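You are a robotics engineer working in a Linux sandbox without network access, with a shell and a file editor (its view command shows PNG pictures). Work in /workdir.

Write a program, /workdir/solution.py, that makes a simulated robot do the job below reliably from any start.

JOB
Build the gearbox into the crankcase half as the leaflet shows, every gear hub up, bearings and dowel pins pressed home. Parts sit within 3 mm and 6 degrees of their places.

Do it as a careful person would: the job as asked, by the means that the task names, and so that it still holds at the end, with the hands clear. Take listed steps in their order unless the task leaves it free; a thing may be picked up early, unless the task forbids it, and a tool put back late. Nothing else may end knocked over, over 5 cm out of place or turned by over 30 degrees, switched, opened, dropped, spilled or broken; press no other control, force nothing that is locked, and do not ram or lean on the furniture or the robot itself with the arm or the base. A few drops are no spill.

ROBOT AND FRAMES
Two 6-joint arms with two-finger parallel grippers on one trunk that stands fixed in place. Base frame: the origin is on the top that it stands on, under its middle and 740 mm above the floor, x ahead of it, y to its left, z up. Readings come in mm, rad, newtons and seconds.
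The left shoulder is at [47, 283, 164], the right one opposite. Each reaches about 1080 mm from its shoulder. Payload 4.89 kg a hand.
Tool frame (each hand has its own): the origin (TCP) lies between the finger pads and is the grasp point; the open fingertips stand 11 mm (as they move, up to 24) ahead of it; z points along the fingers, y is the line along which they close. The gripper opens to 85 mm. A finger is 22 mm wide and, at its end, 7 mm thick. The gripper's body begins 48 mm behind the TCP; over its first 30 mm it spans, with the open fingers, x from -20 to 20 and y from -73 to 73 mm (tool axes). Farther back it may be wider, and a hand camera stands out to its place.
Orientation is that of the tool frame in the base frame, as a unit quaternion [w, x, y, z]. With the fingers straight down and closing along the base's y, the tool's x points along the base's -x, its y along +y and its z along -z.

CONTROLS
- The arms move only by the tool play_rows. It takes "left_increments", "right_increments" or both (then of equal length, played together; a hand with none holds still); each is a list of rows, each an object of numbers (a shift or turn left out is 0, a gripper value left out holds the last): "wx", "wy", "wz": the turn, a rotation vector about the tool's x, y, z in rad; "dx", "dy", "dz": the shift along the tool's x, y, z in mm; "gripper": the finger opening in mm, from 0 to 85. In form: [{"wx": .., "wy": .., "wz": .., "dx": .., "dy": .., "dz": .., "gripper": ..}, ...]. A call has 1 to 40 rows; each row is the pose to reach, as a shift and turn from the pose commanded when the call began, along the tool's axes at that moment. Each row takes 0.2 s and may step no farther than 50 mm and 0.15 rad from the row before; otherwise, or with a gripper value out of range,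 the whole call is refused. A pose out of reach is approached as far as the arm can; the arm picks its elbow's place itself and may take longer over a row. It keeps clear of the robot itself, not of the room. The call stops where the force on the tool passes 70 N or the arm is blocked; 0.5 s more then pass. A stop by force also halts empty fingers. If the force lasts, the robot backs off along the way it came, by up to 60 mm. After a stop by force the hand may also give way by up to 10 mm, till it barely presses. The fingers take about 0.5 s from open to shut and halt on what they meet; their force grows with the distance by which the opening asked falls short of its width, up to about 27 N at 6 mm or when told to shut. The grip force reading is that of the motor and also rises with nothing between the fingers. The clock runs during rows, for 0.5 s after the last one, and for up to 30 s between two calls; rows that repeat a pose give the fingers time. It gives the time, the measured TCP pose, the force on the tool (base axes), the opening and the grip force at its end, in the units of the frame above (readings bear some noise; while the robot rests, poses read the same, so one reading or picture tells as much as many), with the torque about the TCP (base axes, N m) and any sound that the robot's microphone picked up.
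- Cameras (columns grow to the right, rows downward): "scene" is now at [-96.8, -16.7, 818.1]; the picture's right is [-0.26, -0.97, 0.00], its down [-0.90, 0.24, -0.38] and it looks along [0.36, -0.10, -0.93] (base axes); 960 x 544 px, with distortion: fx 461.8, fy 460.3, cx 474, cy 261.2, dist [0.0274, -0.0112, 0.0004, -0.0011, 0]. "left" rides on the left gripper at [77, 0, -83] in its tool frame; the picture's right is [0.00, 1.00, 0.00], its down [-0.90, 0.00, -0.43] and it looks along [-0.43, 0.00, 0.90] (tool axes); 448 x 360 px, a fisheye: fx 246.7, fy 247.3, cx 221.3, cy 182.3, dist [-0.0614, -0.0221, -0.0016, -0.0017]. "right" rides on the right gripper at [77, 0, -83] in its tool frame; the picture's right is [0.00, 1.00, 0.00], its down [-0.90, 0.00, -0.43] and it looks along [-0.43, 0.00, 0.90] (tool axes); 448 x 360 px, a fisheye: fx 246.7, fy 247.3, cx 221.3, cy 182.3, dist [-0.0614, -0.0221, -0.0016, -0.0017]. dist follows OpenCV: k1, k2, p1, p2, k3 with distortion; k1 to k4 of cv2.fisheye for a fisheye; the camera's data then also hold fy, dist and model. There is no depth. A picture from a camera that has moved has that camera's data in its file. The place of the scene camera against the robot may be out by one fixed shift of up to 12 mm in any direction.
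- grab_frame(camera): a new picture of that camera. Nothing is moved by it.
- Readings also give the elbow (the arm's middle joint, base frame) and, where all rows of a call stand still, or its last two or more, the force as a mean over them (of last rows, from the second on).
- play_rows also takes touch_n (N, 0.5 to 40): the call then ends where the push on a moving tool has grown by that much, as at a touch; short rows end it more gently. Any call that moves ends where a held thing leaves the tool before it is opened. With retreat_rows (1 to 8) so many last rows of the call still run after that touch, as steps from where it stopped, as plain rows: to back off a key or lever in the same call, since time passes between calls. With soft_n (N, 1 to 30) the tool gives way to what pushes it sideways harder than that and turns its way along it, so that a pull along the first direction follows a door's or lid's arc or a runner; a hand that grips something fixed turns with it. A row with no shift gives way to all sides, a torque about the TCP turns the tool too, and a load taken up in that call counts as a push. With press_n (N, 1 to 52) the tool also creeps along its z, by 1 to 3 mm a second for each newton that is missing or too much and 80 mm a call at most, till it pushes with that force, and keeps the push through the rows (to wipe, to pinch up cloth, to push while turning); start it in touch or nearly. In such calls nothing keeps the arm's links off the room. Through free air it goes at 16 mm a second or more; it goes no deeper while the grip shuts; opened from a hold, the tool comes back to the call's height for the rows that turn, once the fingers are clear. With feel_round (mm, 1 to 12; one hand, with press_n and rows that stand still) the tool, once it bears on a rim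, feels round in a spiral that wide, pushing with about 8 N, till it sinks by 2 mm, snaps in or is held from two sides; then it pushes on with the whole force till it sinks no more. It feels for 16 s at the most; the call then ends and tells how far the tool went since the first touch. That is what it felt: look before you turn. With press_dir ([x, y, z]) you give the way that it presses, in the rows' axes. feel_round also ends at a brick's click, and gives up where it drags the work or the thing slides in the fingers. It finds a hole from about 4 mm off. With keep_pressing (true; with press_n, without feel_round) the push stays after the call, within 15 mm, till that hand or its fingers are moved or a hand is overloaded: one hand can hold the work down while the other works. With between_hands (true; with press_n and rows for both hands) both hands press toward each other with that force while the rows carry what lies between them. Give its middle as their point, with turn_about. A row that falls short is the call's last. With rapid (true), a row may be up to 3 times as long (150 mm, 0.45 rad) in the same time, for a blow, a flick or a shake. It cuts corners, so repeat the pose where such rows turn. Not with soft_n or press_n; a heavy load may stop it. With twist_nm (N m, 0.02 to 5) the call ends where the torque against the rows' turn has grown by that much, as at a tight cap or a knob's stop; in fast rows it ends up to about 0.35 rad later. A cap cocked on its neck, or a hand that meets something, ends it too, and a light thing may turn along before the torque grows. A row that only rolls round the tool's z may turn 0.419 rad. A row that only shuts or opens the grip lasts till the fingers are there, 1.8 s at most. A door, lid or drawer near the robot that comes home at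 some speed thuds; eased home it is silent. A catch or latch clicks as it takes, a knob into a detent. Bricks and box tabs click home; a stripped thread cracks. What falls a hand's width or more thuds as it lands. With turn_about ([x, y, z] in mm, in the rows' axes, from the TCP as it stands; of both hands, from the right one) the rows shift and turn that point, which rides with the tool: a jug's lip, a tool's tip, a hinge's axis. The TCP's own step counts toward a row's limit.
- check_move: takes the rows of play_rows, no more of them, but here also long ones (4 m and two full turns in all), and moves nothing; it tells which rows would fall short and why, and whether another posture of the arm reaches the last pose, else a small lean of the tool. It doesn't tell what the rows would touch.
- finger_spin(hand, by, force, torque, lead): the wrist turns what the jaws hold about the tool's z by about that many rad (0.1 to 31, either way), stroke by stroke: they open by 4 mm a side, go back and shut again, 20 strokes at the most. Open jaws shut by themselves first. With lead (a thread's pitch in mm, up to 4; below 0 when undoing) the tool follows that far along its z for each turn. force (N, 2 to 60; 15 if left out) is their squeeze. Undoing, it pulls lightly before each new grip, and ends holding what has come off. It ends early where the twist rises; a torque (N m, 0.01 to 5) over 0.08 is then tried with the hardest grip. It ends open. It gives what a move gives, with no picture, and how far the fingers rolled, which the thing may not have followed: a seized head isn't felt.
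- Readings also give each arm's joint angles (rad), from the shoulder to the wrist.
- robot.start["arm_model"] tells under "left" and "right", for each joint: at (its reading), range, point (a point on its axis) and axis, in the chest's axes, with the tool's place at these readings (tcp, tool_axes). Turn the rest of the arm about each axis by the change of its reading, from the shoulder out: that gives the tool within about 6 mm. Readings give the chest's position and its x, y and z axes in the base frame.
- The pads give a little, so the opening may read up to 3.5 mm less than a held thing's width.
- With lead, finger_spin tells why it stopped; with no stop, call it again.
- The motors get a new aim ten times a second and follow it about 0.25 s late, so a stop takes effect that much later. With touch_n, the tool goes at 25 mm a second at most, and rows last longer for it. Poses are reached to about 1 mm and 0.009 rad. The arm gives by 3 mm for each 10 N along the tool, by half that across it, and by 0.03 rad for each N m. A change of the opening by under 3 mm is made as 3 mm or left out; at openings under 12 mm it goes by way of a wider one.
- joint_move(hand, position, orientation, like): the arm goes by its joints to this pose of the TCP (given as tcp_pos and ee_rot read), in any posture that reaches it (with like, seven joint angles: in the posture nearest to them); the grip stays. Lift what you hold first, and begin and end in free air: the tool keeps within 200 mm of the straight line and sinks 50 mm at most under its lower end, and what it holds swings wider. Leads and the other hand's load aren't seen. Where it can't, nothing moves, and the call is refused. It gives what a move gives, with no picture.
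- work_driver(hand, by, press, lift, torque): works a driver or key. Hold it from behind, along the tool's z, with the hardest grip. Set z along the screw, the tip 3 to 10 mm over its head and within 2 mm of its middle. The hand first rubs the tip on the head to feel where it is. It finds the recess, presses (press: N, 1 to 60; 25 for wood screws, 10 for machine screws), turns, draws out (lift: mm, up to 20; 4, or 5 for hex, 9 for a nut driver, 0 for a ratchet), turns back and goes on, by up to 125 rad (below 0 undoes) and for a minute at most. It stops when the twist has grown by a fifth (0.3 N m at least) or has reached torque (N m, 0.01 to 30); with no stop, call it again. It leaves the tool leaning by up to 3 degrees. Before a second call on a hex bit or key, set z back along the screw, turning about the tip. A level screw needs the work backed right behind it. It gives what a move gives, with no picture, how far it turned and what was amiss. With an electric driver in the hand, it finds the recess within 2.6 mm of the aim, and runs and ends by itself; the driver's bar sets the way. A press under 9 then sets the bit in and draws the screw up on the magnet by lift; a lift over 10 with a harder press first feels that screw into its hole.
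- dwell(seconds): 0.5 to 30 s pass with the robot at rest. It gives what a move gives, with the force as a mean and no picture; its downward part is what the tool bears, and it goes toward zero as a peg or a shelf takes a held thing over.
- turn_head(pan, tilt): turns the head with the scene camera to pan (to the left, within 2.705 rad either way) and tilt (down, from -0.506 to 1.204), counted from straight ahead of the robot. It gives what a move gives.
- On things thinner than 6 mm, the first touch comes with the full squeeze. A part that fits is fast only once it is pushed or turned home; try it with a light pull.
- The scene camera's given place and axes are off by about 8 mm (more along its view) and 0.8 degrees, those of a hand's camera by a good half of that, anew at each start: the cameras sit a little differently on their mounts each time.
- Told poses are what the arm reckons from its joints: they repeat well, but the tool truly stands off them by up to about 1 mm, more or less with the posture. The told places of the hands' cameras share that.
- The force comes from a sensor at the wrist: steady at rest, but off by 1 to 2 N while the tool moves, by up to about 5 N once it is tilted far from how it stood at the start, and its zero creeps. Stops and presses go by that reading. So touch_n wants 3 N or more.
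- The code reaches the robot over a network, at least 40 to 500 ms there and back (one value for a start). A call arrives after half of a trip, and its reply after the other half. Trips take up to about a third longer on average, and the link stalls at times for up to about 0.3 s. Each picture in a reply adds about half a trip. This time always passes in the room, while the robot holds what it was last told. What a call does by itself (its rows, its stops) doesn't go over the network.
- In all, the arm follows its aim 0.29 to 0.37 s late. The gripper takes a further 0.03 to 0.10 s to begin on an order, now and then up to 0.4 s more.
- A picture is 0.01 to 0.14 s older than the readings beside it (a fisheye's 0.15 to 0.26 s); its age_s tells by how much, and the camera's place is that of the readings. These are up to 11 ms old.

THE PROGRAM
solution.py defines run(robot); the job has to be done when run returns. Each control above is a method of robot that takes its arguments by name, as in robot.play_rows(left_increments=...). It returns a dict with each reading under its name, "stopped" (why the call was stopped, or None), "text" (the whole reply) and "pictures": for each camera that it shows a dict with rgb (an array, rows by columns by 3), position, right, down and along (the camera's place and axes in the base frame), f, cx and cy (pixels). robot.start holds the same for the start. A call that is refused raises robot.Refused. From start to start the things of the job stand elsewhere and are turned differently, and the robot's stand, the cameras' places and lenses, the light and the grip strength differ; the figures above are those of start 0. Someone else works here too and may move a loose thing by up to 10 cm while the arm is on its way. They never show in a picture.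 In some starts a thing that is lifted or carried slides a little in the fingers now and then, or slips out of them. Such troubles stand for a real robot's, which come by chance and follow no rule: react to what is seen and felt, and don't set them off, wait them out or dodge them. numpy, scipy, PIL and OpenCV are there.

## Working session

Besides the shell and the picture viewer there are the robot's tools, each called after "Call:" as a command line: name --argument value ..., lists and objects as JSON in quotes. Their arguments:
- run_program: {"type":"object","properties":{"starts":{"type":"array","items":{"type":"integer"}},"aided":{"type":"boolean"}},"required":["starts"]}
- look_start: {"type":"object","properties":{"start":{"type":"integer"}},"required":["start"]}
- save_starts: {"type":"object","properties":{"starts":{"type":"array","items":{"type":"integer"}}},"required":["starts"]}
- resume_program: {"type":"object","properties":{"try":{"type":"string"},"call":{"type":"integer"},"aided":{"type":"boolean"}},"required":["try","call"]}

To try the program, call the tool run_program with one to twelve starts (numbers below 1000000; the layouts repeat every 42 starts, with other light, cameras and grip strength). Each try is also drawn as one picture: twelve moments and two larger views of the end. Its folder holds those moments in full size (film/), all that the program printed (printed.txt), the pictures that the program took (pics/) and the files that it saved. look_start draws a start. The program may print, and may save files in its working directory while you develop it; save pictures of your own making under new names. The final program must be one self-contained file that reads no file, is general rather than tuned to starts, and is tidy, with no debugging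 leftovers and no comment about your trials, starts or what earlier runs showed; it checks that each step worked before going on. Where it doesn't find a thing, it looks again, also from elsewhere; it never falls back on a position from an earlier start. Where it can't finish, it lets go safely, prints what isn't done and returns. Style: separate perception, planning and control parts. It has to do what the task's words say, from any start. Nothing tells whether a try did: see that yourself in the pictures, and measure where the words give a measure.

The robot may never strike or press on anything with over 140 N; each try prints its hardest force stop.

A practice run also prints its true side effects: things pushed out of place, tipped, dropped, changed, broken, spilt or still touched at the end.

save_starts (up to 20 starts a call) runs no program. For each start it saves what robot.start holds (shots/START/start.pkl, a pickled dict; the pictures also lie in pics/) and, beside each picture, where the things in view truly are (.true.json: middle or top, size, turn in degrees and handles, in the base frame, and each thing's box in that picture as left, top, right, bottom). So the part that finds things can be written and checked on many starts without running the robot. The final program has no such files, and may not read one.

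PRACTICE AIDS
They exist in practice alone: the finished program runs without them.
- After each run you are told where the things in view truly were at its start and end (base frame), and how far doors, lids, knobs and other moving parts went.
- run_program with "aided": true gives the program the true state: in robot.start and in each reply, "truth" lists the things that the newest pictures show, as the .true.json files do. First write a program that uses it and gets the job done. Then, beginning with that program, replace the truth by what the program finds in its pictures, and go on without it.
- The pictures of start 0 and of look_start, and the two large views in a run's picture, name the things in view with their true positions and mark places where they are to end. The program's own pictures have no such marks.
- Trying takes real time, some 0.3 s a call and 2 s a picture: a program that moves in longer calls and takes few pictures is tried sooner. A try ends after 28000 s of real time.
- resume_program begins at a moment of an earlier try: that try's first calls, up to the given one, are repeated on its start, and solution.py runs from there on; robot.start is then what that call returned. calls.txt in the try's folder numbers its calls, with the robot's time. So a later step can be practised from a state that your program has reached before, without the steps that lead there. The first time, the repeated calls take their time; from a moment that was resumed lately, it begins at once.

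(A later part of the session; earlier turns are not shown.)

```bash
cd /workdir && cat src/b_robot.py
```

```text
# ======================================================================================
# Models: the robot and the room
# ======================================================================================

SHOULDER_AT = np.array([60.0, 420.0, 164.0])    # the left arm; the right one is its mirror image
MIRROR = np.diag([1.0, -1.0, 1.0])
UPPER_ARM, FOREARM, SIDE_OFFSET, WRIST, HAND_LENGTH = 425.0, 392.0, 134.0, 100.0, 242.0
JOINT_LOW = np.array([-2.967, -1.658, 0.035, -1.152, -2.967, -3.054])
JOINT_HIGH = np.array([2.967, 1.955, 2.862, 4.765, 2.967, 3.054])
JOINT_MARGIN = np.array([0.05, 0.05, 0.05, 0.05, 0.05, 0.12])
CAMERA_IN_TOOL = Pose(np.array([77.0, 0.0, -83.0]),
                      np.array([[0, 1, 0], [-0.9026, 0, -0.4305], [-0.4305, 0, 0.9026]]).T)
MAST = (((0, 0, 0), (0, 0, 8), 50), ((-5, 0, 100), (-165, 0, 850), 20), ((-120, 0, 830), (-120, 0, 850), 70))
MAST_PLATE = ((-110, -27, 45), (62, 27, 102))
LEAFLET_HALF, LEAFLET_SLOPE = 210.0, 1.98     # half its width, and how steeply its sheet rises from its foot
OWN_GAP, OTHER_GAP, ROOM_GAP = 24.0, 20.0, 20.0   # kept from the same arm, the other arm, the furniture


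def other(hand):
    return HANDS[1 - HANDS.index(hand)]


def fingertip(width):
    """How far the fingertips stand ahead of the TCP at this opening."""
    return np.sqrt(57.5 ** 2 - (width / 2 - 5.7) ** 2) - 33


def posture_of(hand, pose):
    """The arm's posture for a tool pose: (swing, wrist out, wrist up, pitch, wrist turn, tool turn)."""
    p, R = (pose.p @ MIRROR, MIRROR @ pose.R @ MIRROR) if hand == "right" else (pose.p, pose.R)
    d = p - HAND_LENGTH * R[..., 2] - SHOULDER_AT
    out = np.sqrt(np.maximum(d[..., 0] ** 2 + d[..., 1] ** 2 - SIDE_OFFSET ** 2, 0.0))
    swing = wrap(-np.arctan2(d[..., 1], d[..., 0]) - np.arctan2(SIDE_OFFSET, out))
    rest = rot(2, swing) @ R @ DOWN
    pitch = np.arctan2(rest[..., 0, 2], rest[..., 2, 2])
    posture = np.stack([swing, out - WRIST * np.cos(pitch), d[..., 2] + WRIST * np.sin(pitch), pitch,
                        np.arccos(np.clip(rest[..., 1, 2], -1, 1)),
                        np.arctan2(rest[..., 1, 0], rest[..., 1, 1])], -1)
    return np.where((out > 0)[..., None], posture, [0, 0, 0, 0, 0, 0])


def joints_of(posture):
    swing, out, up, pitch, wrist, tool = np.moveaxis(posture, -1, 0)
    bend = (out ** 2 + up ** 2 - UPPER_ARM ** 2 - FOREARM ** 2) / (2 * UPPER_ARM * FOREARM)
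    elbow = np.arccos(np.clip(bend, -1, 1))
    lift = np.arctan2(out, up) - np.arctan2(FOREARM * np.sin(elbow), UPPER_ARM + FOREARM * np.cos(elbow))
    return np.stack([swing, lift, elbow, lift + elbow - pitch, wrist, tool], -1)


def in_reach(posture):
    joints = joints_of(posture)
    inside = np.all((joints > JOINT_LOW + JOINT_MARGIN) & (joints < JOINT_HIGH - JOINT_MARGIN), axis=-1)
    return inside & (joints[..., 2] > 0.3) & (np.abs(joints[..., 4] - np.pi / 2) < 1.2)


class Body:
    """An arm in one or many postures: its tool's pose and its links as capsules."""

    def __init__(self, hand, posture):
        swing, lift, elbow, _, wrist, tool = np.moveaxis(joints_of(posture), -1, 0)
        pitch, turn = posture[..., 3], rot(2, -swing)
        flip = MIRROR if hand == "right" else np.eye(3)
        side = turn[..., 1] @ flip
        along = lambda a: (np.sin(a)[..., None] * turn[..., 0] + np.cos(a)[..., None] * UP) @ flip
        upper, fore, link = along(lift), along(lift + elbow), along(pitch + np.pi / 2)
        R = flip @ turn @ rot(1, pitch) @ rot(0, wrist - np.pi / 2) @ rot(2, tool) @ DOWN @ flip
        base = SHOULDER_AT @ flip + 0 * side
        joint = base + UPPER_ARM * upper - 7 * side
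        first = joint + FOREARM * fore
        second = first - 127 * side
        third = second + WRIST * link
        self.tool = Pose(third + HAND_LENGTH * R[..., 2], R)
        at = lambda *point: self.tool.p + R @ np.array(point, float)
        self.links = [
            (base - 160 * UP, base + 20 * UP, 60), (base - 38 * side, base - 158 * side, 60),
            (base - 138 * side, base - 138 * side + 400 * upper, 50), (joint - 20 * side, joint - 140 * side, 55),
            (joint + 10 * fore, joint + 390 * fore, 38), (first + 20 * side, first - 120 * side, 40),
            (second - 10 * link, second + 110 * link, 40), (at(0, 0, -262), at(0, 0, -100), 39),
            (at(45, 0, -105), at(85, 0, -98), 18), (at(-40, 0, -100), at(-40, 0, -105), 22),
            (at(0, -58, -80), at(0, 58, -80), 18), (at(0, -58, -42), at(0, 58, -42), 16),
            (at(0, -48, 0), at(0, 48, 0), 11)]

    def balls(self, first, last=13):
        """Some of the links as rows of balls: centres and radii."""
        counts = (3, 3, 9, 3, 11, 4, 4, 6, 3, 1, 5, 5, 5)
        centres, radii = [], []
        for (start, end, radius), count in list(zip(self.links, counts))[first:last]:
            centres += [start + share * (end - start) for share in np.linspace(0, 1, count)]
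            radii += [radius] * count
        return np.stack(centres, -2), np.array(radii, float)


def hand_balls(width):
    """The gripper in detail, as balls (x, y, z, radius) in the tool's frame."""
    half, tip, balls = width / 2, fingertip(width), []
    for side in (-1, 1):
        for x in (-10, -5, 0, 5, 10):
            balls += [(x, side * (half + out), tip - back, 1) for out, back in
                      ((1, 1), (6, 1), (12, 6), (1, 12), (12, 14), (12, 24), (1, 24), (1, 36))]
        for share in np.linspace(0, 1, 4):
            y, z = (half + 20) * (1 - share) + 60 * share, (tip - 44) * (1 - share) - 66 * share
            balls += [(x, side * y, z, 10) for x in (-9, 9)]
        balls += [(x, side * (half + 14), tip - 33, 7) for x in (-7, 7)]
        balls += [(0, side * 55, -50, 19)] * bool(width > 50)
    balls += [(x, y, -58, 10) for x in (-18, 0, 18) for y in (-28, -14, 0, 14, 28)]
    balls += [(0, 0, -100, 39), (0, 0, -140, 39), (85, 0, -98, 21), (58, 0, -105, 18), (0, 0, -200, 41),
              (-44, -9, -97, 15), (-44, 9, -97, 15), (-44, 0, -112, 19)]
    return np.array(balls, float)


def mast_balls():
    """The mast and the arms' feet as balls that cover them in a picture: centres and radii."""
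    balls = [(0, 0, z, 54) for z in (0, 25)] + [(x, 0, z, 34) for x in range(-100, 55, 15) for z in (70, 95)]
    balls += [(-5 - 160 * share, 0, 100 + 750 * share, 24) for share in np.linspace(0, 0.7, 24)]
    balls += [(SHOULDER_AT[0], side * SHOULDER_AT[1], 0, 82) for side in (-1, 1)]
    balls = np.array(balls, float)
    return balls[:, :3], balls[:, 3]


def part_balls(part):
    """A held part as balls; its pose is given in the tool's frame."""
    kind = part.kind
    ring = circle(kind.radius - 4, 12)
    points = np.vstack([ring + z * UP for z in np.arange(4, kind.height, 12)])
    if kind.jaws:
        points = np.vstack([points, [(x, y, 4) for x, y in ((20, 0), (35, 0), (52, 17), (52, -17))]])
    return np.c_[part.pose.apply(points), np.full(len(points), 4.0)]


def capsule_gap(balls, capsules):
    """The least distance between balls and capsules; both may vary from posture to posture."""
    centres, radii = balls
    gap = np.inf
    for start, end, radius in capsules:
        start = np.asarray(start, float)[..., None, :]
        axis, offset = np.asarray(end, float)[..., None, :] - start, centres - start
        share = np.clip(np.sum(offset * axis, -1) / np.sum(axis * axis, -1), 0, 1)
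        gap = np.minimum(gap, (norm(offset - share[..., None] * axis) - radii).min(-1) - radius)
    return gap


def box_distance(points, low, high):
    outside = np.maximum(np.subtract(low, points), np.subtract(points, high))
    return norm(np.maximum(outside, 0)) + np.minimum(outside.max(-1), 0)


def prism_distance(sideways, above):
    return np.where((sideways > 0) & (above > 0), np.hypot(sideways, above), np.maximum(sideways, above))


class Room:
    """What stands round the robot. The furniture is fixed against the crankcase."""

    FURNITURE = (((440, -2000, -900), (900, 2000, 2000)),        # wall behind the table
                 ((-2000, 775, -900), (900, 1200, 2000)),        # wall to the left
                 ((-2000, 370, -900), (-340, 1200, 240)),        # tool cabinet
                 ((-2000, 370, -900), (-620, 1200, 520)),        # tool box on it
                 ((-70, -1500, -50), (240, -470, 35)),           # parts of the neighbouring job
                 ((-70, -1500, -50), (240, -740, 110)),
                 ((215, -1500, -50), (440, -650, 280)))          # its leaflet
    OUTLINE = Grid((20, 0), 200, 1.0)

    def __init__(self, case):
        self.case = case
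        self.leaflet = case @ level_pose(215, -15)      # the middle of the leaflet's foot
        self.leaflet_half = 280.0
        self.loose = []                                 # parts on the table
        self.built = []                                 # steps that are done
        inside = (self.OUTLINE.paint([(1, rim_outline())], 1)[0] > 0.5).astype(np.uint8)
        self.rim = (cv2.distanceTransform(1 - inside, cv2.DIST_L2, 0) - cv2.distanceTransform(inside, cv2.DIST_L2, 0))

    def seat(self, step, z=None, turn=0.0):
        """The pose of a step's part over its place, its foot at height z."""
        z = step.seat if z is None else z
        turn = np.asarray(turn, float)
        place = self.case.apply(at_height(step.place, z))
        return Pose(place + np.zeros(turn.shape + (3,)), rot(2, self.case.yaw + step.yaw + turn))

    def table_grid(self, step):
        return Grid(self.case.apply([40, 150, 0]), (410, 640), step, 8.0)

    def on_table(self, points):
        """Which points are on the part of the table that belongs to this job."""
        x, y, _ = np.moveaxis(self.case.inverse().apply(points), -1, 0)
        return (x > -365) & (x < 440) & (y < 770) & ((y > -485) | (x < -70))

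    def solids(self):
        """The crankcase and the leaflet as convex pieces, each given by its corners."""
        prism = lambda outline, top: np.vstack([np.c_[outline[:, :2], np.full(len(outline), z)] for z in (0, top)])
        pieces = [prism(rim_outline(-3), RIM_Z), prism(np.array([(-42, -110), (-42, 104), (70, 104), (70, -110)]), 16)]
        pieces += [prism(circle(radius, 12)[:, :2] + place, top) for place, radius, top in
                   ((THIN, 28, SHAFT_TOP), (THICK, 30, SHAFT_TOP), (RAIL, 9, RAIL_TOP), (SOCKET, 16, RAIL_TOP),
                    (DOWEL_HOLES[0], 10, 62), (DOWEL_HOLES[1], 10, 62))]
        tent = [(x, side * (self.leaflet_half + 6), z) for side in (-1, 1) for x, z in ((-8, 0), (134, 270), (200, 0))]
        return [self.case.apply(piece) for piece in pieces] + [self.leaflet.apply(tent)]

    def columns(self, skip=None):
        posts = [(THIN, 7.5, SHOULDER), (THIN, 6, SHAFT_TOP), (THICK, 10, SHOULDER), (THICK, 8.5, SHAFT_TOP),
                 (RAIL, 5, RAIL_TOP), (SOCKET, 13, SOCKET_TOP)]
        posts += [(hole, 7, RIM_Z) for hole in BOLT_HOLES] + [(hole, 9.5, RIM_Z) for hole in DOWEL_HOLES]
        found = [(*self.case.apply(at_height(place, 0))[:2], radius, top) for place, radius, top in posts]
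        for part in self.loose + [Part(step.kind, self.seat(step)) for step in self.built]:
            if part is not skip:
                found += part.columns()
        return np.array(found)

    def leaflet_distance(self, points):
        x, y, z = np.moveaxis(self.leaflet.inverse().apply(points), -1, 0)
        face = np.maximum(0.45 * z - 0.89 * x, z - 270)
        return prism_distance(np.abs(y) - self.leaflet_half, face)

    def furniture_gap(self, balls):
        centres, radii = balls
        local = self.case.inverse().apply(centres)
        gaps = [box_distance(local, low, high) for low, high in self.FURNITURE]
        gaps += [self.leaflet_distance(centres), centres[..., 2], box_distance(centres, *MAST_PLATE) + 8]
        return (np.min(gaps, axis=0) - radii).min(-1)

    def things_gap(self, centres, radii, skip=None):
        """The least distance of balls from the table and what stands on it."""
        gaps = np.minimum(centres[..., 2], self.leaflet_distance(centres) - 4)
        low = centres[..., 2] - radii < SHAFT_TOP + 40
        if low.any():
            points = centres[low]
            local = self.case.inverse().apply(points)
            cells = np.clip(np.round(local[:, :2] - self.OUTLINE.origin), 0, len(self.rim) - 1).astype(int)
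            wall = self.rim[cells[:, 1], cells[:, 0]]
            near = np.min([prism_distance(np.maximum(wall, -wall - RIM_WIDTH), points[:, 2] - RIM_Z),
                           prism_distance(wall, points[:, 2] - 26),
                           box_distance(local, (-42, -110, -10), (70, 104, 16)),
                           box_distance(points, *MAST_PLATE) - 5], axis=0)
            least, most = points.min(0) - 60, points.max(0) + 60
            for x, y, radius, top in self.columns(skip):
                if least[0] < x + radius and x - radius < most[0] and least[1] < y + radius and y - radius < most[1]:
                    sideways = np.hypot(points[:, 0] - x, points[:, 1] - y) - radius
                    near = np.minimum(near, prism_distance(sideways, points[:, 2] - top))
            gaps[low] = np.minimum(gaps[low], near)
        return (gaps - radii).min(-1)

    def hand_gap(self, tool, width, held=None, skip=None):
        """The least distance of the hand, and of what it holds, from the things on the table."""
        balls = hand_balls(width) if held is None else np.vstack([hand_balls(width), part_balls(held)])
        centres = tool.p[..., None, :] + balls[:, :3] @ np.swapaxes(tool.R, -1, -2)
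        return self.things_gap(centres, balls[:, 3], skip)

    def arm_gap(self, hand, posture, idle=None):
        """The arm's room to spare from itself, the mast, the furniture and the other arm (given its posture)."""
        body = Body(hand, posture)
        far, wrists = body.balls(5), body.balls(1, 7)
        gaps = [np.where(in_reach(posture), 99.0, -999.0),
                capsule_gap(far, body.links[:3]) - OWN_GAP,
                capsule_gap(body.balls(4, 5), body.links[:2]) - OWN_GAP,
                capsule_gap(body.balls(8), body.links[4:5]) - OWN_GAP,
                capsule_gap(body.balls(1), MAST) - OWN_GAP,
                self.furniture_gap(wrists) - ROOM_GAP,
                self.furniture_gap(body.balls(7, 10)) - 4,
                self.things_gap(*body.balls(2, 7)) - 15,
                self.arms_gap(hand, body.balls(1), idle)]
        return np.min(gaps, axis=0)

    @staticmethod
    def arms_gap(hand, balls, idle):
        links = Body(other(hand), np.array([0, 300, 300, 0, 1.5, 0.]) if idle is None else idle).links
        return capsule_gap(balls, links[:1] if idle is None else links) - OTHER_GAP
```

```bash
cd /workdir && cat src/c_picture.py
```

```text
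# ======================================================================================
# Perception
# ======================================================================================

# From the logarithms of red, green and blue to brightness, greenness and warmth.
SHADES = np.array([[0.3, 0.5, 0.2], [-1.0, 2.0, -1.0], [1.0, 0.0, -1.0]], np.float32).T


class Picture:
    """A picture with its camera: maps points of the room to pixels."""

    def __init__(self, data, camera):
        self.camera = camera
        self.rgb = np.asarray(data["rgb"], np.float32)
        self.focal = np.array([data["f"], data.get("fy", data["f"])], float)
        self.centre = np.array([data["cx"], data["cy"]], float)
        self.dist = np.array(data.get("dist", np.zeros(5)), float)
        self.fisheye = data.get("model") == "fisheye"
        u, _, v = np.linalg.svd(np.array([data["right"], data["down"], data["along"]], float).T)
        self.told = self.pose = Pose(np.array(data["position"], float), u @ v)
        self.shades = np.log(self.rgb + 12) @ SHADES
        self.usable = np.ones(self.rgb.shape[:2], np.uint8)
        if self.fisheye:
            rows, columns = np.indices(self.usable.shape)
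            outer = np.hypot(columns - self.centre[0], rows - self.centre[1]) > 0.92 * self.centre[0]
            self.usable[outer & (blur(self.rgb.max(2), 1) < 9)] = 0
            self.usable = cv2.erode(self.usable, np.ones((9, 9), np.uint8))

    @cached_property
    def colours(self):
        return colour_maps(self)

    def correct(self, mount):
        """Allow for the camera's error on its mount: a shift and a turn in its own axes."""
        self.pose = self.told @ Pose(mount[:3], from_rotvec(mount[3:]))
        return self

    def project(self, points):
        local = (np.asarray(points, float) - self.pose.p) @ self.pose.R
        x, y, z, k = local[..., 0], local[..., 1], local[..., 2], self.dist
        if self.fisheye:
            radius = np.hypot(x, y) + 1e-9
            angle = np.minimum(np.arctan2(radius, z), 1.35)
            a2 = angle ** 2
            scale = angle * (1 + a2 * (k[0] + a2 * (k[1] + a2 * (k[2] + a2 * k[3])))) / radius
            u, v = x * scale, y * scale
        else:
            z = np.maximum(z, np.hypot(x, y) / 1.6 + 1e-9)
            x, y = x / z, y / z
            r2 = x * x + y * y
            gain = 1 + r2 * (k[0] + r2 * (k[1] + r2 * k[4]))
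            u = x * gain + 2 * k[2] * x * y + k[3] * (r2 + 2 * x * x)
            v = y * gain + k[2] * (r2 + 2 * y * y) + 2 * k[3] * x * y
        return np.stack([u, v], -1) * self.focal + self.centre

    def sample(self, image, points, how=cv2.INTER_LINEAR):
        """Values of an image of this picture's size at an (n, m, 3) array of points."""
        return cv2.remap(image, self.project(points).astype(np.float32), None, how)

    def pixel_size(self, points):
        """About how many mm of a level face one pixel spans at these points."""
        rays = points - self.pose.p
        return norm(rays) ** 1.5 / np.sqrt(np.maximum(-rays[..., 2], 1)) / self.focal[0]

    def sees(self, points):
        return self.sample(self.usable, points, cv2.INTER_NEAREST) > 0

    def hide(self, centres, radii):
        """Mark what these balls cover as not to be used."""
        rays = centres - self.pose.p
        far = norm(rays)
        rays, spread = rays / far[:, None], np.arcsin(np.minimum(radii / far, 1))
        ahead = (np.arccos(rays @ self.pose.R[:, 2]) - spread < 1.1) & (radii < 0.9 * far)
        across = np.cross(rays, self.pose.R[:, 0] + 0.01)
        across /= norm(across)[:, None]
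        rings = circle(1.0, 12)[:, :2] @ np.stack([across, np.cross(rays, across)], 1)
        rings = rays[:, None] * np.cos(spread)[:, None, None] + rings * np.sin(spread)[:, None, None]
        for ring in self.project(self.pose.p + 100 * rings[ahead]):
            cv2.fillConvexPoly(self.usable, cv2.convexHull(ring.astype(np.int32)), 0)

    def onto_level(self, points, z=0.0):
        """Where points appear on the level plane at height z."""
        eye = self.pose.p
        rays = np.asarray(points, float) - eye
        return eye + rays * (z - eye[2]) / np.minimum(rays[..., 2:], -1.0)


def blur(image, sigma):
    return cv2.GaussianBlur(image, (0, 0), sigma)


def peak(scores):
    """The highest score of a map and its place, between cells."""
    row, column = np.unravel_index(np.argmax(scores), scores.shape)
    place = np.array([column, row], float)
    for axis, line in enumerate((scores[row, max(column - 1, 0):column + 2],
                                 scores[max(row - 1, 0):row + 2, column])):
        if len(line) == 3 and line[0] + line[2] < 2 * line[1]:
            place[axis] += 0.5 * (line[0] - line[2]) / (line[0] + line[2] - 2 * line[1])
    return float(scores[row, column]), place


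def best_shift(picture, shapes, grid, reach):
    """The level shift, within reach, at which painted shapes of free colours explain most of a picture's edges.

    Returns the share that they explain, and the shift.
    """
    cells = int(reach / grid.step)
    points = grid.widened(cells).points()
    seen = picture.sees(points).astype(np.float32)
    pixel, broad = picture.pixel_size(points[len(points) // 2, 0]) / grid.step, 2.5 / grid.step
    shades = picture.sample(picture.shades, points) * seen[..., None]
    shades = (shades - blur(shades, broad) / (blur(seen, broad)[..., None] + 1e-6)) * seen[..., None]
    masks = [blur(mask, 0.8 * pixel) for mask in grid.paint(shapes, max(label for label, _ in shapes))]
    masks = np.array([mask - blur(mask, broad) for mask in masks])
    inner = (slice(cells, -cells),) * 2
    flat = (masks * seen[inner]).reshape(len(masks), -1)
    unmix = np.linalg.inv(flat @ flat.T + 0.3 / grid.step ** 2 * np.eye(len(masks)))
    sums = np.array([[cv2.matchTemplate(shade, mask, cv2.TM_CCORR) for mask in masks] for shade in cv2.split(shades)])
    explained, place = peak(np.einsum("cixy,ij,cjxy->xy", sums, unmix, sums))
    return explained / (np.sum(shades[inner] ** 2) + 1e-6), at_height((place - cells) * grid.step, 0)


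# ---- the crankcase

def rim_shapes(case):
    """The rim as seen from above: 1 its bright face, 2 the inside, 3 the bolt holes, 4 the dowel holes."""
    discs = lambda label, places, radius: [(label, circle(radius)[:, :2] + place) for place in places]
    shapes = ([(1, rim_outline()), (2, rim_outline(RIM_WIDTH))] + discs(1, BOLT_HOLES, 6.6) + discs(1, DOWEL_HOLES, 9.5)
              + discs(3, BOLT_HOLES, 2.6) + discs(4, DOWEL_HOLES, 5.3))
    return [(label, outline @ case.R[:2, :2].T + case.p[:2]) for label, outline in shapes]


def find_rim(picture, middle, half, yaws, step):
    """How well the rim matches at best in one picture, and the crankcase's pose there."""
    ridges = lambda image: blur(image, 1.0 / step) - blur(image, 4.0 / step)
    grid = Grid(middle, np.add(half, 122), step, RIM_Z)
    points = grid.points()
    detail = ridges(np.log(picture.sample(picture.rgb.mean(2), points) + 8))
    detail = (np.tanh(detail / 0.06) * picture.sees(points)).astype(np.float32)
    best = (-1.0, None)
    for yaw in yaws:
        pattern = ridges(Grid((0, 0), 122, step).paint(rim_shapes(level_pose(0, 0, yaw)), 1)[0])
        score, place = peak(cv2.matchTemplate(detail, pattern / np.abs(pattern).sum(), cv2.TM_CCORR))
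        if score > best[0]:
            best = (score, level_pose(*grid.place(*(place + len(pattern) // 2)), yaw))
    return best


def find_bosses(picture, case, reach):
    """The rim's bosses near where this pose of the crankcase puts them: their places in the case and their pixels."""
    places, pixels, shapes = [], [], rim_shapes(case)
    for hole in BOLT_HOLES + DOWEL_HOLES:
        centre = case.apply(at_height(hole, RIM_Z))
        if picture.sees((centre + circle(7.0, 12))[None]).all():
            share, shift = best_shift(picture, shapes, Grid(centre, 11 if hole in DOWEL_HOLES else 9, 0.4, RIM_Z), reach)
            if share > 0.55 and np.abs(shift).max() < reach - 0.5:
                places.append(at_height(hole, RIM_Z))
                pixels.append(picture.project(centre + shift))
    return np.array(places), np.array(pixels)


def calibrate(pictures, case):
    """A hand camera's error on its mount and the crankcase's pose, from views of the rim all round."""
    rims = lambda mount: [find_rim(picture.correct(mount), case.p, 35, [case.yaw], 1.5) for picture in pictures]
    mount = max((np.r_[0, 0, depth, 0, 0, 0.0] for depth in range(-15, 16, 5)),
                key=lambda mount: sum(score for score, _ in rims(mount)))
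    poses = [pose for _, pose in rims(mount)]
    for reach in (4.0, 2.5, 2.0):
        seen = [(picture, *find_bosses(picture.correct(mount), pose, reach)) for picture, pose in zip(pictures, poses)]
        seen = [view for view in seen if len(view[1]) >= 3]
        if len(seen) < 3:
            raise Trouble("the crankcase's rim is not seen well enough")

        def errors(values):
            pose = level_pose(*values[6:])
            misses = [picture.correct(values[:6]).project(pose.apply(places)) - pixels
                      for picture, places, pixels in seen]
            return np.r_[np.concatenate(misses).ravel(), values[:3] / 10, values[3:6] / 0.015]

        fit = least_squares(errors, np.r_[mount, case.p[:2], case.yaw], loss="soft_l1", f_scale=0.5,
                            x_scale=[1, 1, 1, 0.005, 0.005, 0.005, 1, 1, 0.01])
        mount, case = fit.x[:6], level_pose(*fit.x[6:])
        poses = [case] * len(pictures)
    if np.median(np.abs(fit.fun)) > 0.7:
        raise Trouble("the views of the crankcase's rim disagree")
    return mount, case


def refit_case(picture, case):
    """The crankcase's pose as this one picture shows it, which takes out the arm's small errors."""
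    places, pixels = find_bosses(picture, case, 3.0)
    if len(places) < 3:
        return case
    errors = lambda values: np.r_[(picture.project((case @ level_pose(*values)).apply(places)) - pixels).ravel(),
                                  values / [6, 6, 0.01, 4]]
    fit = least_squares(errors, np.zeros(4), loss="soft_l1", f_scale=0.4, x_scale=[1, 1, 0.01, 1])
    return case @ level_pose(*fit.x)
```

```bash
cd /workdir && cat src/d_parts.py
```

```text
# ---- the parts

def ramp(values, low, high):
    return np.clip((values - low) / (high - low), 0, 1)


def colour_maps(picture):
    """How surely each pixel is of each of the parts' colours, judged against the green table round it."""
    shades, usable = blur(picture.shades, 0.6), picture.usable > 0
    small = lambda image: cv2.resize(image, None, fx=0.25, fy=0.25, interpolation=cv2.INTER_AREA)
    spread = lambda image: cv2.resize(blur(image, 3) + 0.1 * blur(image, 14), usable.shape[::-1])
    greenish = usable & (shades[..., 1] > 0.17)
    table = np.median(shades[greenish], axis=0) if greenish.any() else np.zeros(3)
    for darkest in (-1.0, -0.35):
        bright, green, warm = np.moveaxis(shades - table, -1, 0)
        bare = (usable & (np.abs(green) < 0.11) & (np.abs(warm) < 0.2) & (bright > darkest)).astype(np.float32) + 1e-5
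        table = spread(small(shades * bare[..., None])) / spread(small(bare))[..., None]
    bright, green, warm = np.moveaxis(shades - table, -1, 0)
    grey, tinted = ramp(-green, 0.08, 0.2), ramp(warm, 0.22, 0.48)
    neutral = (1 - tinted) * ramp(warm, -0.4, -0.22)
    reddish = ramp(-green, 0.0, 0.12)
    glare = ramp(picture.rgb.min(2), 190, 240)
    return {"black": neutral * np.maximum(grey * ramp(-bright, -0.3, 0.1), ramp(-bright, 0.35, 0.7)),
            "silver": neutral * grey * ramp(bright, -0.4, 0.0),
            "orange": np.maximum(tinted * reddish, 0.6 * glare),
            "yellow": np.maximum(tinted * (1 - reddish), 0.6 * glare),
            "blue": grey * ramp(-warm, 0.2, 0.4)}


def faces(part):
    """What is seen of a part from above, from the bottom up: (colour or None, points, whether to take their hull)."""
    kind, colour = part.kind, part.kind.colour
    disc = lambda paint, radius, z: (paint, circle(radius) + z * UP, False)
    wall = lambda paint, radius, low, high: (paint, np.vstack([circle(radius) + z * UP for z in (low, high)]), True)
    radius, top = kind.radius, kind.height
    if kind.family == "gear":
        hub = kind.slices[1][0]
        dark = colour if colour == "black" else None
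        return [wall(None, radius + 0.8, 0, 10), wall(dark, radius - 1.4, 0, 10), disc(None, radius + 1.0, 10),
                disc(colour, radius - 1.0, 10), wall(dark, hub, 10, top), disc(colour, hub, top),
                disc(None if dark else "steel", kind.bore, top)]
    if kind.family == "bearing":
        ring = 0.22 * (radius - kind.bore)
        return [wall(None, radius, 0, top), disc("steel", radius, top), disc(colour, radius - ring, top),
                disc("steel", kind.bore + 1.3 * ring, top), disc("steel", kind.bore, top)]
    if kind.jaws:
        outer = kind.jaws + 5.3
        arc = lambda size, start, end: size * heading(np.linspace(start, end, 14)) + [FORK_REACH, 0, 0]
        root = np.pi - np.arcsin(6 / outer)
        half = np.vstack([[0, 6, 0], arc(outer, root, 80 * DEG), arc(kind.jaws, 80 * DEG, np.pi)])
        blade = np.vstack([half, half[::-1] @ MIRROR])
        return [(None, blade, False), (None, blade + FORK_BLADE / 2 * UP, False), (colour, blade + FORK_BLADE * UP, False),
                wall(None, radius, 0, top), disc(colour, radius, top), disc(None, kind.bore, top)]
    if kind is DRUM:
        pieces = [wall("silver" if part.lying else None, *kind.slices[0]), wall(colour, *kind.slices[1]),
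                  wall(None, *kind.slices[2])]
        star = circle(1.0, 48) * np.tile([15.2, 14.6, 11.0, 9.8, 9.4, 9.8, 11.0, 14.6], 6)[:, None] + top * UP
        if part.lying:
            return [pieces[0], pieces[2], pieces[1]]
        return pieces[:2] + [disc(colour, radius, kind.slices[1][2]), ("silver", star, False)]
    return [wall(None, radius, 0, top), wall(colour, radius - 1.2, 0, top)]


def face_level(part):
    """The height of a part's most telling face."""
    if part.lying:
        return part.middle[2]
    return part.pose.p[2] + (FORK_BLADE if part.kind.jaws else 10.0 if part.kind.family == "gear" else part.kind.height)


def outlines(picture, part, step):
    """A part's faces as the camera would see them: their colours, numbered outlines, and a grid round them."""
    level, paints, shapes = face_level(part), [], []
    for paint, points, hull in faces(part):
        outline = picture.onto_level(part.pose.apply(points), level)[:, :2]
        paints.append(paint)
        shapes.append((len(paints), cv2.convexHull(outline.astype(np.float32))[:, 0] if hull else outline))
    points = np.vstack([outline for _, outline in shapes])
    return paints, shapes, Grid((points.min(0) + points.max(0)) / 2, np.ptp(points, axis=0) / 2 + 6, step, level)


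def match_colours(picture, part, reach):
    """The part, shifted within reach to where its colours fit best and end at its outline; that fit is its score."""
    pixel = picture.pixel_size(part.middle)
    paints, shapes, grid = outlines(picture, part, float(np.clip(0.8 * pixel, 0.7, 1.4)))
    masks = grid.paint(shapes, len(paints))
    area = lambda *chosen: sum(mask for mask, paint in zip(masks, paints) if paint in chosen)
    cells = int(reach / grid.step) + 1
    points = grid.widened(cells).points()
    seen = picture.sees(points).astype(np.float32)
    total = lambda image, weights: cv2.matchTemplate(image, weights, cv2.TM_CCORR)
    colours = set(paints) & set(picture.colours)
    fit, in_view = 0.0, 1.0
    for colour in colours:
        own, allowed = area(colour), area(colour, None, "silver" if colour == "black" else colour)
        found = picture.sample(picture.colours[colour], points) * seen
        inside, outside = own * (1.04 - blur(own, 2.0 / grid.step)), (1 - allowed) * blur(allowed, 2.2 / grid.step)
        for sign, weights in ((1, inside), (-1, outside)):
            visible = total(seen, weights) + 1e-3
            fit = fit + sign * total(found, weights) / visible / len(colours)
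            in_view = np.minimum(in_view, visible / (weights.sum() + 1e-3))
    score, place = peak(fit * ramp(in_view, 0.25, 0.6))
    return Part(part.kind, part.pose.moved(at_height((place - cells) * grid.step, 0)), score, pixel)


def resting(kind, middle, yaw=0.0, lying=False):
    """A part on the table with its middle over this point."""
    if lying:
        return Part(kind, lying_pose(kind, middle, yaw))
    return Part(kind, level_pose(*(at_height(middle, 0) - 24 * bool(kind.jaws) * heading(yaw))[:2], yaw))


def turned(part, angle):
    """The part turned about the upright through its middle."""
    return replace(part, pose=Pose(part.middle, rot(2, angle)) @ part.pose.moved(-part.middle))


def search(picture, kind, middle, reach):
    """The best match for a kind of part near a point, however it is turned."""
    tries = []
    if kind is not DOWEL:
        tries += [resting(kind, middle, yaw) for yaw in TURNS[:36 if kind.jaws else 6 if kind is DRUM else 1]]
    if kind in (DOWEL, DRUM):
        tries += [resting(kind, middle, yaw, lying=True) for yaw in TURNS[:18 if kind is DOWEL else 36:2]]
    best = max((match_colours(picture, part, reach) for part in tries), key=lambda part: part.score)
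    return follow_up(picture, best, 4.0, 9 * DEG) if best.score > 0.15 else best


def follow_up(picture, part, reach, swing):
    """The best match for a part near its present pose."""
    angles = np.linspace(-swing, swing, 2 * int(swing / (4 * DEG)) + 1) if part.shows_yaw else [0.0]
    return max((match_colours(picture, turned(part, angle), reach) for angle in angles), key=lambda part: part.score)


def sharpen(picture, part, reach=2.5):
    """The part's pose to a fraction of a pixel, from its edges; with the share of them that it explains as its score."""
    def shifted(part):
        _, shapes, grid = outlines(picture, part, 0.4)
        share, shift = best_shift(picture, shapes, grid, reach)
        return replace(part, pose=part.pose.moved(shift), score=share)

    if part.shows_yaw:
        for swing in np.array([3.0, 1.0]) * (DEG if part.kind.jaws else 2.5 * DEG):
            tries = [shifted(turned(part, angle)) for angle in (-swing, 0, swing)]
            place = peak(np.array([[each.score for each in tries]]))[1][0]
            part = turned(tries[round(place)], (place - round(place)) * swing)
    return shifted(part)


# ---- the table as a whole

def open_table(picture, room, grid):
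    """The cells of a grid that a picture shows well enough, hidden by neither robot, crankcase nor leaflet."""
    hulls = [cv2.convexHull(picture.onto_level(solid, grid.z)[:, :2].astype(np.float32))[:, 0] for solid in room.solids()]
    hidden = grid.paint([(1, np.clip(hull, -3e4, 3e4)) for hull in hulls], 1)[0] > 0
    points = grid.points()
    return picture.sees(points) & (picture.pixel_size(points) < 3.0) & ~hidden & room.on_table(points)


def sightings(picture, room, kinds):
    """Everything in a picture that may be a part of these kinds."""
    grid = room.table_grid(2.0)
    points, allowed, found = grid.points(), open_table(picture, room, grid), []
    for colour in {kind.colour for kind in kinds}:
        patches = blur(picture.sample(picture.colours[colour], points) * allowed, 1.5 / grid.step) > 0.35
        for *corner, width, height, cells in cv2.connectedComponentsWithStats(patches.astype(np.uint8))[2][1:]:
            middle = grid.place(*(np.add(corner, (width / 2, height / 2)) - 0.5))
            size = max(width, height) * grid.step
            for kind in kinds:
                span = 2 * kind.radius + 45 * bool(kind.jaws)
                if kind.colour == colour and cells * grid.step ** 2 > 3 * span and 0.6 * span < size < 200:
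                    found.append(search(picture, kind, middle, max(size - span, 0) / 2 + 8))
    return [part for part in found if part.score > 0.3]


def in_plain_view(picture, room, part):
    grid = Grid(part.middle, part.kind.radius + 20 * bool(part.kind.jaws), 4.0, 8.0)
    return open_table(picture, room, grid).mean() > 0.7


def overlap(one, another):
    """How deep two parts would reach into each other."""
    return max(a[2] + b[2] - np.hypot(a[0] - b[0], a[1] - b[1]) for a in one.columns() for b in another.columns())


def judged(pictures, room, part):
    """A sighting checked in all pictures that show its place: the sharpest match, with their mean score."""
    views = [follow_up(picture, part, 7.0 if picture.fisheye and part.pixel < 1.9 else 20.0, 8 * DEG)
             for picture in pictures if in_plain_view(picture, room, part)] or [part]
    score = np.average([view.score for view in views], weights=[view.pixel ** -2 for view in views])
    return replace(max(views, key=lambda view: view.score ** 2 / view.pixel), score=score)


def find_parts(pictures, room, wanted, known):
    """Parts of the wanted kinds (one for each entry at most) that these pictures show beside the known ones."""
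    seen = [part for picture in pictures for part in sightings(picture, room, set(wanted))]
    distinct = []
    for part in sorted(seen, key=lambda part: -part.score ** 2 / part.pixel):
        twins = [each for each in distinct if each.kind is part.kind and norm(each.middle - part.middle) < 20]
        if not twins and all(overlap(part, each) < 12 for each in known):
            distinct.append(part)
    found, wanted = [], list(wanted)
    for part in sorted((judged(pictures, room, part) for part in distinct), key=lambda part: -part.score):
        if part.kind in wanted and part.score > 0.33 and all(overlap(part, each) < 12 for each in found):
            found.append(part)
            wanted.remove(part.kind)
    return found


def find_leaflet(picture, room):
    """How well the white margin along the leaflet's foot and sides matches at best, and the leaflet's pose there."""
    grid = Grid(room.leaflet.p, (140, 260), 2.0)
    points = grid.widened(70).points()
    white = picture.sample(picture.colours["silver"] * ramp(blur(picture.shades[..., 0], 0.6), 4.2, 4.8), points)
    best = (-1.0, None)
    for yaw in np.arange(-12, 12.1, 1.5) * DEG:
        pose = room.leaflet @ level_pose(0, 0, yaw)
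        sheet = lambda out: picture.onto_level(pose.apply(
            [(x, side * (LEAFLET_HALF + out), LEAFLET_SLOPE * max(x, 0))
             for x, side in ((-out, 1), (40, 1), (40, -1), (-out, -1))]))
        beside, margin, _ = grid.paint([(1, sheet(8)), (2, sheet(0)), (3, sheet(-8))], 3)
        pattern = margin / margin.sum() - beside / beside.sum()
        score, place = peak(cv2.matchTemplate(white * picture.sees(points), pattern, cv2.TM_CCORR))
        if score > best[0]:
            best = (score, pose.moved(at_height((place - 70) * grid.step, 0)))
    return best
```

```bash
cd /workdir && cat src/f_plan.py
```

```text
# ======================================================================================
# Planning
# ======================================================================================

LOOK_LIFTS = (75.0, 32.0)       # heights over a grasp from which the hand looks at the part
HANDY = 14.0                    # a move that costs less is made without more ado
POSTURE_WEIGHTS = np.array([400, 1, 1, 250, 250, 110.0])    # mm of travel that each unit counts as
PARKED = [np.array([swing, 80.0, 670.0, 0.0, np.pi / 2, 0.0]) for swing in np.arange(-2.5, 2.6, 0.5)]


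@dataclass
class Move:
    """A part taken by one hand and brought somewhere."""
    hand: str
    grasp: Pose         # the tool where it takes the part
    held: Part          # the part in the tool's frame
    goal: Pose          # the part where it is let go
    cost: float
    fits: bool = True   # into the crankcase, or else onto the table


def opening_for(kind):
    return kind.grip + 18


def grasp_poses(part, turns, tilts):
    """Tool poses that take a part between level pads, the hand leaning by tilts about the closing line."""
    kind = part.kind
    R = rot(2, turns) @ rot(1, tilts) @ DOWN
    slope, tip = np.sin(tilts), fingertip(kind.grip)
    if part.lying:
        # The axis crosses the pads' middle as near to their ends as the table allows.
        spot = part.pose.apply([0, 0, 0.62 * kind.height if kind is DRUM else 0.5 * kind.height])
        depth = np.minimum((kind.radius - 1.2 - 11 * np.abs(slope)) / np.cos(tilts), 11.0)
        return Pose(spot + R[..., 2] * (depth - tip)[..., None], R)
    shift = np.clip(slope * 24, -6, 6)      # the pads' low corner is brought toward the part's axis
    rise = kind.grip_z + np.abs(slope) * 11 - slope * shift
    end = part.pose.p + rise[..., None] * UP + R[..., 0] * shift[..., None]
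    return Pose(end - tip * R[..., 2], R)


def held_as(part, tool):
    """A part in the tool's frame once the jaws have shut on it.

    They centre it and turn a lying part straight. Round parts count as turned with the hand,
    and a dowel's foot is the end that points away from the hand.
    """
    kind, pose = part.kind, tool.inverse() @ part.pose
    if not kind.jaws:
        middle, axis = pose.apply(kind.height / 2 * UP), pose.R[:, 2]
        if part.lying:
            axis = np.sign(axis[0]) * np.array([tool.R[2, 2], 0, -tool.R[2, 0]]) * np.sign(tool.R[2, 2])
        if kind is DOWEL and axis[2] > 1e-6:
            axis = -axis
        R = rot(1, np.arctan2(axis[0], axis[2]))
        pose = Pose(middle - kind.height / 2 * R[:, 2], R)
    return Part(kind, Pose(pose.p * [1, 0, 1], pose.R))


def shortfall(gap, wanted):
    return np.maximum(wanted - gap, 0)


class Planner:
    """Chooses hands, grasps, postures and routes in a room."""

    def __init__(self, room):
        self.room = room
        self.hands = []         # those whose cameras are calibrated
        self.random = np.random.default_rng(0)

    # ---- postures

    def parked(self, hand):
        return [posture for posture in PARKED if self.room.arm_gap(hand, posture[None])[0] > 0]

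    def column_gaps(self, hand, tools, lifts, width, skip=None):
        """Room to spare for the arm and for the hand, [lift, tool], as tools rise straight up."""
        raised = Pose(tools.p + np.reshape(lifts, (-1, 1, 1)) * UP,
                      np.broadcast_to(tools.R, (len(lifts),) + tools.R.shape))
        postures = posture_of(hand, raised)
        arm = self.room.arm_gap(hand, postures)
        things = np.full(arm.shape, -99.0)
        free = arm > -10
        if free.any():
            balls = Body(hand, postures[free]).balls(1)
            beside = [self.room.arms_gap(hand, balls, idle) for idle in self.parked(other(hand))]
            arm[free] = np.minimum(arm[free], np.max(beside, axis=0))
            things[free] = self.room.hand_gap(raised[free], width, skip=skip)
        return arm, things

    def idle_posture(self, hand, tools, now):
        """Where the other arm is to stand while this hand passes these poses; now, if that will do."""
        balls = Body(hand, np.array([posture_of(hand, tool) for tool in tools])).balls(1)
        gap = lambda idle: self.room.arms_gap(hand, balls, idle).min()
        choices = self.parked(other(hand))
        enough = min(max(map(gap, choices)) - 1, 30)
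        if gap(now) >= enough:
            return now
        return max(choices, key=lambda idle: min(gap(idle), 60) - 5 * abs(idle[0] - now[0]))

    # ---- grasps and places

    def grasps(self, hand, part, tilts, skews=(0,)):
        """The ways to take a part, cheapest first, as (cost, tilt, tool). Skewed jaws turn a lying part straight."""
        turns = part.yaw + (np.r_[skews, np.add(skews, 180)] * DEG if part.lying else TURNS)
        turns, tilts = (a.ravel() for a in np.meshgrid(turns, np.array(tilts) * DEG))
        tools = grasp_poses(part, turns, tilts)
        lifts = (0.0, 6.0) + LOOK_LIFTS
        arm, things = self.column_gaps(hand, tools, lifts, opening_for(part.kind) + 2, skip=part)
        arm, things = arm.min(0), np.minimum(things[0] + 6 * (things[0] > 0), things[1:].min(0))
        cost = 0.3 * shortfall(arm, 15) + 2 * shortfall(arm, 0) + 0.8 * shortfall(things, 8)
        cost += 15 * np.abs(wrap(turns - part.yaw, np.pi)) * part.lying
        return [(cost[i], tilts[i], tools[i]) for i in np.argsort(cost) if arm[i] > -8 and things[i] > 0.5]

    def fittings(self, hand, step, held):
        """The ways to fit a held part, cheapest first, as (cost, pose of the part where it is let go)."""
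        kind = step.kind
        seats = self.room.seat(step, turn=[0.0] if kind.jaws else TURNS)
        tools = seats @ held.pose.inverse()
        travel = step.entry - step.seat
        lifts = np.r_[np.linspace(0, travel, 9), travel + 14, SHAFT_TOP + 12 - step.seat]
        arm, things = self.column_gaps(hand, tools, lifts, kind.grip + 8)
        things = np.minimum.accumulate(things[::-1])[::-1]
        level = np.argmax(things > 1.0, axis=0)
        each = np.arange(len(level))
        drop, things, arm = lifts[level], things[level, each], arm.min(0)
        cost = 0.3 * shortfall(arm, 15) + 2 * shortfall(arm, 0) + 0.8 * shortfall(things, 5) + 0.4 * drop
        allowed = {"gear": min(35, max(travel - 30, 0)), "fork": 6}.get(kind.family, 0)
        return [(cost[i], seats[i].moved(drop[i] * UP)) for i in np.argsort(cost)
                if arm[i] > -8 and things[i] > 1.0 and drop[i] <= allowed]

    def direct_moves(self, part, step):
        """Moves that take the part and fit it in one go, cheapest first."""
        moves = []
        best_tilt = 45 if part.lying else 0
        for hand in self.hands:
            known = {}
            for cost, tilt, tool in self.grasps(hand, part, (-55, -45, -35, 35, 45, 55) if part.lying else (0,)):
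                held = held_as(part, tool)
                if held.pose.R[2, 2] > -0.5:
                    continue
                key = tuple(held.pose.R.round(2).ravel() + 0.0)
                if key not in known:
                    known[key] = self.fittings(hand, step, held)[:1]
                moves += [Move(hand, tool, held, goal, cost + more + 0.2 * abs(abs(tilt) / DEG - best_tilt))
                          for more, goal in known[key]]
        return sorted(moves, key=lambda move: move.cost)

    def open_spots(self, part):
        """Free places on the table for a part, the handiest first."""
        room = self.room
        x, y = np.meshgrid(np.arange(-140, 200, 20.0), np.arange(-420, 460, 20.0))
        spots = room.case.apply(np.c_[x.ravel(), y.ravel(), np.zeros(x.size)])
        size = 36 if part.kind.jaws or part.kind is DRUM else part.kind.radius
        free = np.minimum(room.leaflet_distance(spots) - 30, norm(spots - room.case.apply([20, 0, 0])) - 120)
        for x, y, radius, _ in room.columns(part):
            free = np.minimum(free, norm(spots - [x, y, 0]) - radius)
        bases = np.array([norm(spots - at_height(SHOULDER_AT @ flip, 0)) for flip in (np.eye(3), MIRROR)])
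        cost = (shortfall(free - size, 55) + 0.5 * shortfall(bases.min(0), 330) + shortfall(norm(spots), 190)
                + 0.03 * norm(spots - part.middle))
        chosen = []
        for i in np.argsort(cost):
            if free[i] - size > 15 and all(norm(spots[i] - spot) > 70 for spot in chosen):
                chosen.append(spots[i])
        return chosen[:8]

    def set_downs(self, hand, part, tool, spot):
        """Poses in which this grasp can put the part down on a spot, roomiest first."""
        turned = rot(2, TURNS)
        resting = tool @ held_as(part, tool).pose
        offset = resting.p - at_height(Part(part.kind, resting).middle, 0)
        goals = Pose(spot + turned @ offset, turned @ resting.R)
        tools = goals @ held_as(part, tool).pose.inverse()
        arm, things = self.column_gaps(hand, tools, (0, 6, 60), opening_for(part.kind), skip=part)
        arm, things = arm.min(0), np.minimum(things[0] + 6 * (things[0] > 0), things[1:].min(0))
        return [goals[i] for i in np.argsort(-np.minimum(arm, 40)) if arm[i] > 2 and things[i] > 3]

    def shifting_moves(self, part, step):
        """Moves that bring an awkward part to a spot from where it can be fitted, cheapest first."""
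        skews = (-30, -15, 0, 15, 30) if part.kind is DOWEL else (0,)
        grasps = [(cost + 0.3 * abs(tilt) / DEG, hand, tool) for hand in self.hands
                  for cost, tilt, tool in self.grasps(hand, part, range(-40, 41, 10), skews)]
        spots = self.open_spots(part)
        for cost, hand, tool in sorted(grasps, key=lambda grasp: grasp[0])[:12]:
            for spot in spots:
                goals = self.set_downs(hand, part, tool, spot)
                handy = (goal for goal in goals[::3][:5 if part.lying or part.kind.jaws else 1]
                         if self.cost_from(part, goal, step) < HANDY)
                goal = next(handy, None)
                if goal is not None:
                    yield Move(hand, tool, held_as(part, tool), goal, cost, fits=False)
                    break

    def cost_from(self, part, pose, step):
        """What it would cost to fit the part if it lay at this pose."""
        pose, part.pose = part.pose, pose
        moves = self.direct_moves(part, step)
        part.pose = pose
        return moves[0].cost if moves else np.inf

    def moves(self, part, step):
        """All moves worth trying for a step, the best first."""
        direct = self.direct_moves(part, step)
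        yield from [move for move in direct if move.cost < HANDY][:8]
        yield from self.shifting_moves(part, step)
        yield from [move for move in direct if move.cost >= HANDY][:8]

    def presses(self, step, width):
        """Hands and upright tool poses with the fingertips on top of a fitted part, cheapest first."""
        top = self.room.seat(step, step.seat + step.kind.height + 1.5).p
        tools = Pose(top + fingertip(width) * UP + np.zeros((len(TURNS), 3)), rot(2, TURNS) @ DOWN)
        found = []
        for hand in self.hands:
            arm, things = self.column_gaps(hand, tools, (0.0, 15.0, 40.0), width)
            arm, things = arm.min(0), things.min(0)
            cost = 0.3 * shortfall(arm, 15) + 2 * shortfall(arm, 0) + 0.8 * shortfall(things, 8)
            found += [(cost[i], hand, tools[i].moved(-1.5 * UP)) for i in np.flatnonzero((arm > -8) & (things > 0.5))]
        return sorted(found, key=lambda choice: choice[0])

    # ---- views

    def views(self, hand, target, distances, tilts, width=85.0):
        """Tool poses from which the hand's camera looks at a point, as (room to spare, tool)."""
        turns, tilts, distances = (a.ravel() for a in np.meshgrid(TURNS, np.array(tilts) * DEG, distances))
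        R = rot(2, turns) @ rot(1, tilts) @ DOWN
        tools = Pose(target - (R @ CAMERA_IN_TOOL.R[:, 2]) * distances[:, None] - R @ CAMERA_IN_TOOL.p, R)
        arm, things = self.column_gaps(hand, tools, (0.0,), width)
        spare = np.minimum(arm[0], things[0] - 20) - 99 * ((R @ CAMERA_IN_TOOL.R[:, 2])[:, 2] > -0.65)
        return [(spare[i], tools[i]) for i in np.flatnonzero(spare > 2)]

    def views_round(self, hand, target, count):
        """Views of a point with the fingers as upright as may be, spread over the wrist's range."""
        for tilts, distances in (((0,), (205, 250)), ((-15, 0, 15), (205, 250)), (range(-60, 61, 15), (230, 300))):
            tools = [tool for _, tool in self.views(hand, target, np.array(distances, float), tilts)]
            turns = np.array([posture_of(hand, tool)[5] for tool in tools])
            if len(tools) >= count and np.ptp(turns) > 2.5:
                break
        if not tools:
            return []
        spread = min(np.ptp(turns), 2 * np.pi * (count - 1) / count)
        wanted = (turns.min() + turns.max()) / 2 + np.linspace(-spread / 2, spread / 2, count)
        heights = np.array([tool.p[2] for tool in tools])
        return [tools[np.argmin(np.abs(turns - turn) + 0.002 * (-1) ** k * heights)] for k, turn in enumerate(wanted)]

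    # ---- routes

    def route(self, hand, start, goal, idle, width, held=None):
        """Postures from start to goal between which the arm can go straight. Raises Trouble if there are none."""
        ends = np.array([start, goal])

        def gaps(postures):
            things = self.room.hand_gap(Body(hand, postures).tool, width, held)
            return np.stack([self.room.arm_gap(hand, postures, idle), things - 12], -1)

        owed = np.clip(1.0 - gaps(ends), 0, 200)

        def free(postures):
            # Close to an end the arm may be as tight as it is there.
            near = np.clip(1.5 - norm((postures[:, None] - ends) * POSTURE_WEIGHTS) / 100, 0, 1)
            return np.all(gaps(postures) + (near[..., None] * owed).max(1) >= 0, axis=-1)

        def passable(a, b):
            count = int(norm((b - a) * POSTURE_WEIGHTS) / 10) + 2
            return free(np.linspace(a, b, count)).all()

        if passable(start, goal):
            return [start, goal]
        for wildness in (0.0, 1.0, 2.0):
            nodes = self.waypoints(start, goal, wildness, held is not None)
            nodes = np.vstack([ends, nodes[free(nodes)]])
            lengths = norm((nodes[:, None] - nodes) * POSTURE_WEIGHTS) + 40
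            sound = set()
            for _ in range(250):
                before = dijkstra(lengths, indices=1, return_predecessors=True)[1]
                if before[0] < 0:
                    break
                path = [0]
                while path[-1] != 1:
                    path.append(before[path[-1]])
                for edge in set(zip(path, path[1:])) - sound:
                    if passable(*nodes[list(edge)]):
                        sound.add(edge)
                    else:
                        lengths[edge] = lengths[edge[::-1]] = 0
                if sound.issuperset(zip(path, path[1:])):
                    return list(nodes[path])
        raise Trouble(f"the {hand} arm has no way there")

    def waypoints(self, start, goal, wildness, holding):
        """Postures to go by: above and beside the straight way, and scattered more widely if asked."""
        nodes = []
        for share, turned in ((0, 0), (0, 1), (0.5, 0.5), (1, 0), (1, 1)):
            base = start + (goal - start) * [share, share, share, turned, turned, turned]
            nodes += [base + [0, out, up, 0, 0, 0] for out in (-120, 0, 120) for up in (0, 50, 120, 220, 350)]
        nodes = np.array(nodes)
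        spread = wildness * np.array([0.3, 90, 60, 0.1 if holding else 0.25, 0.1 if holding else 0.25, 0.5])
        return np.vstack([nodes, nodes + self.random.normal(size=nodes.shape) * spread]) if wildness else nodes
```

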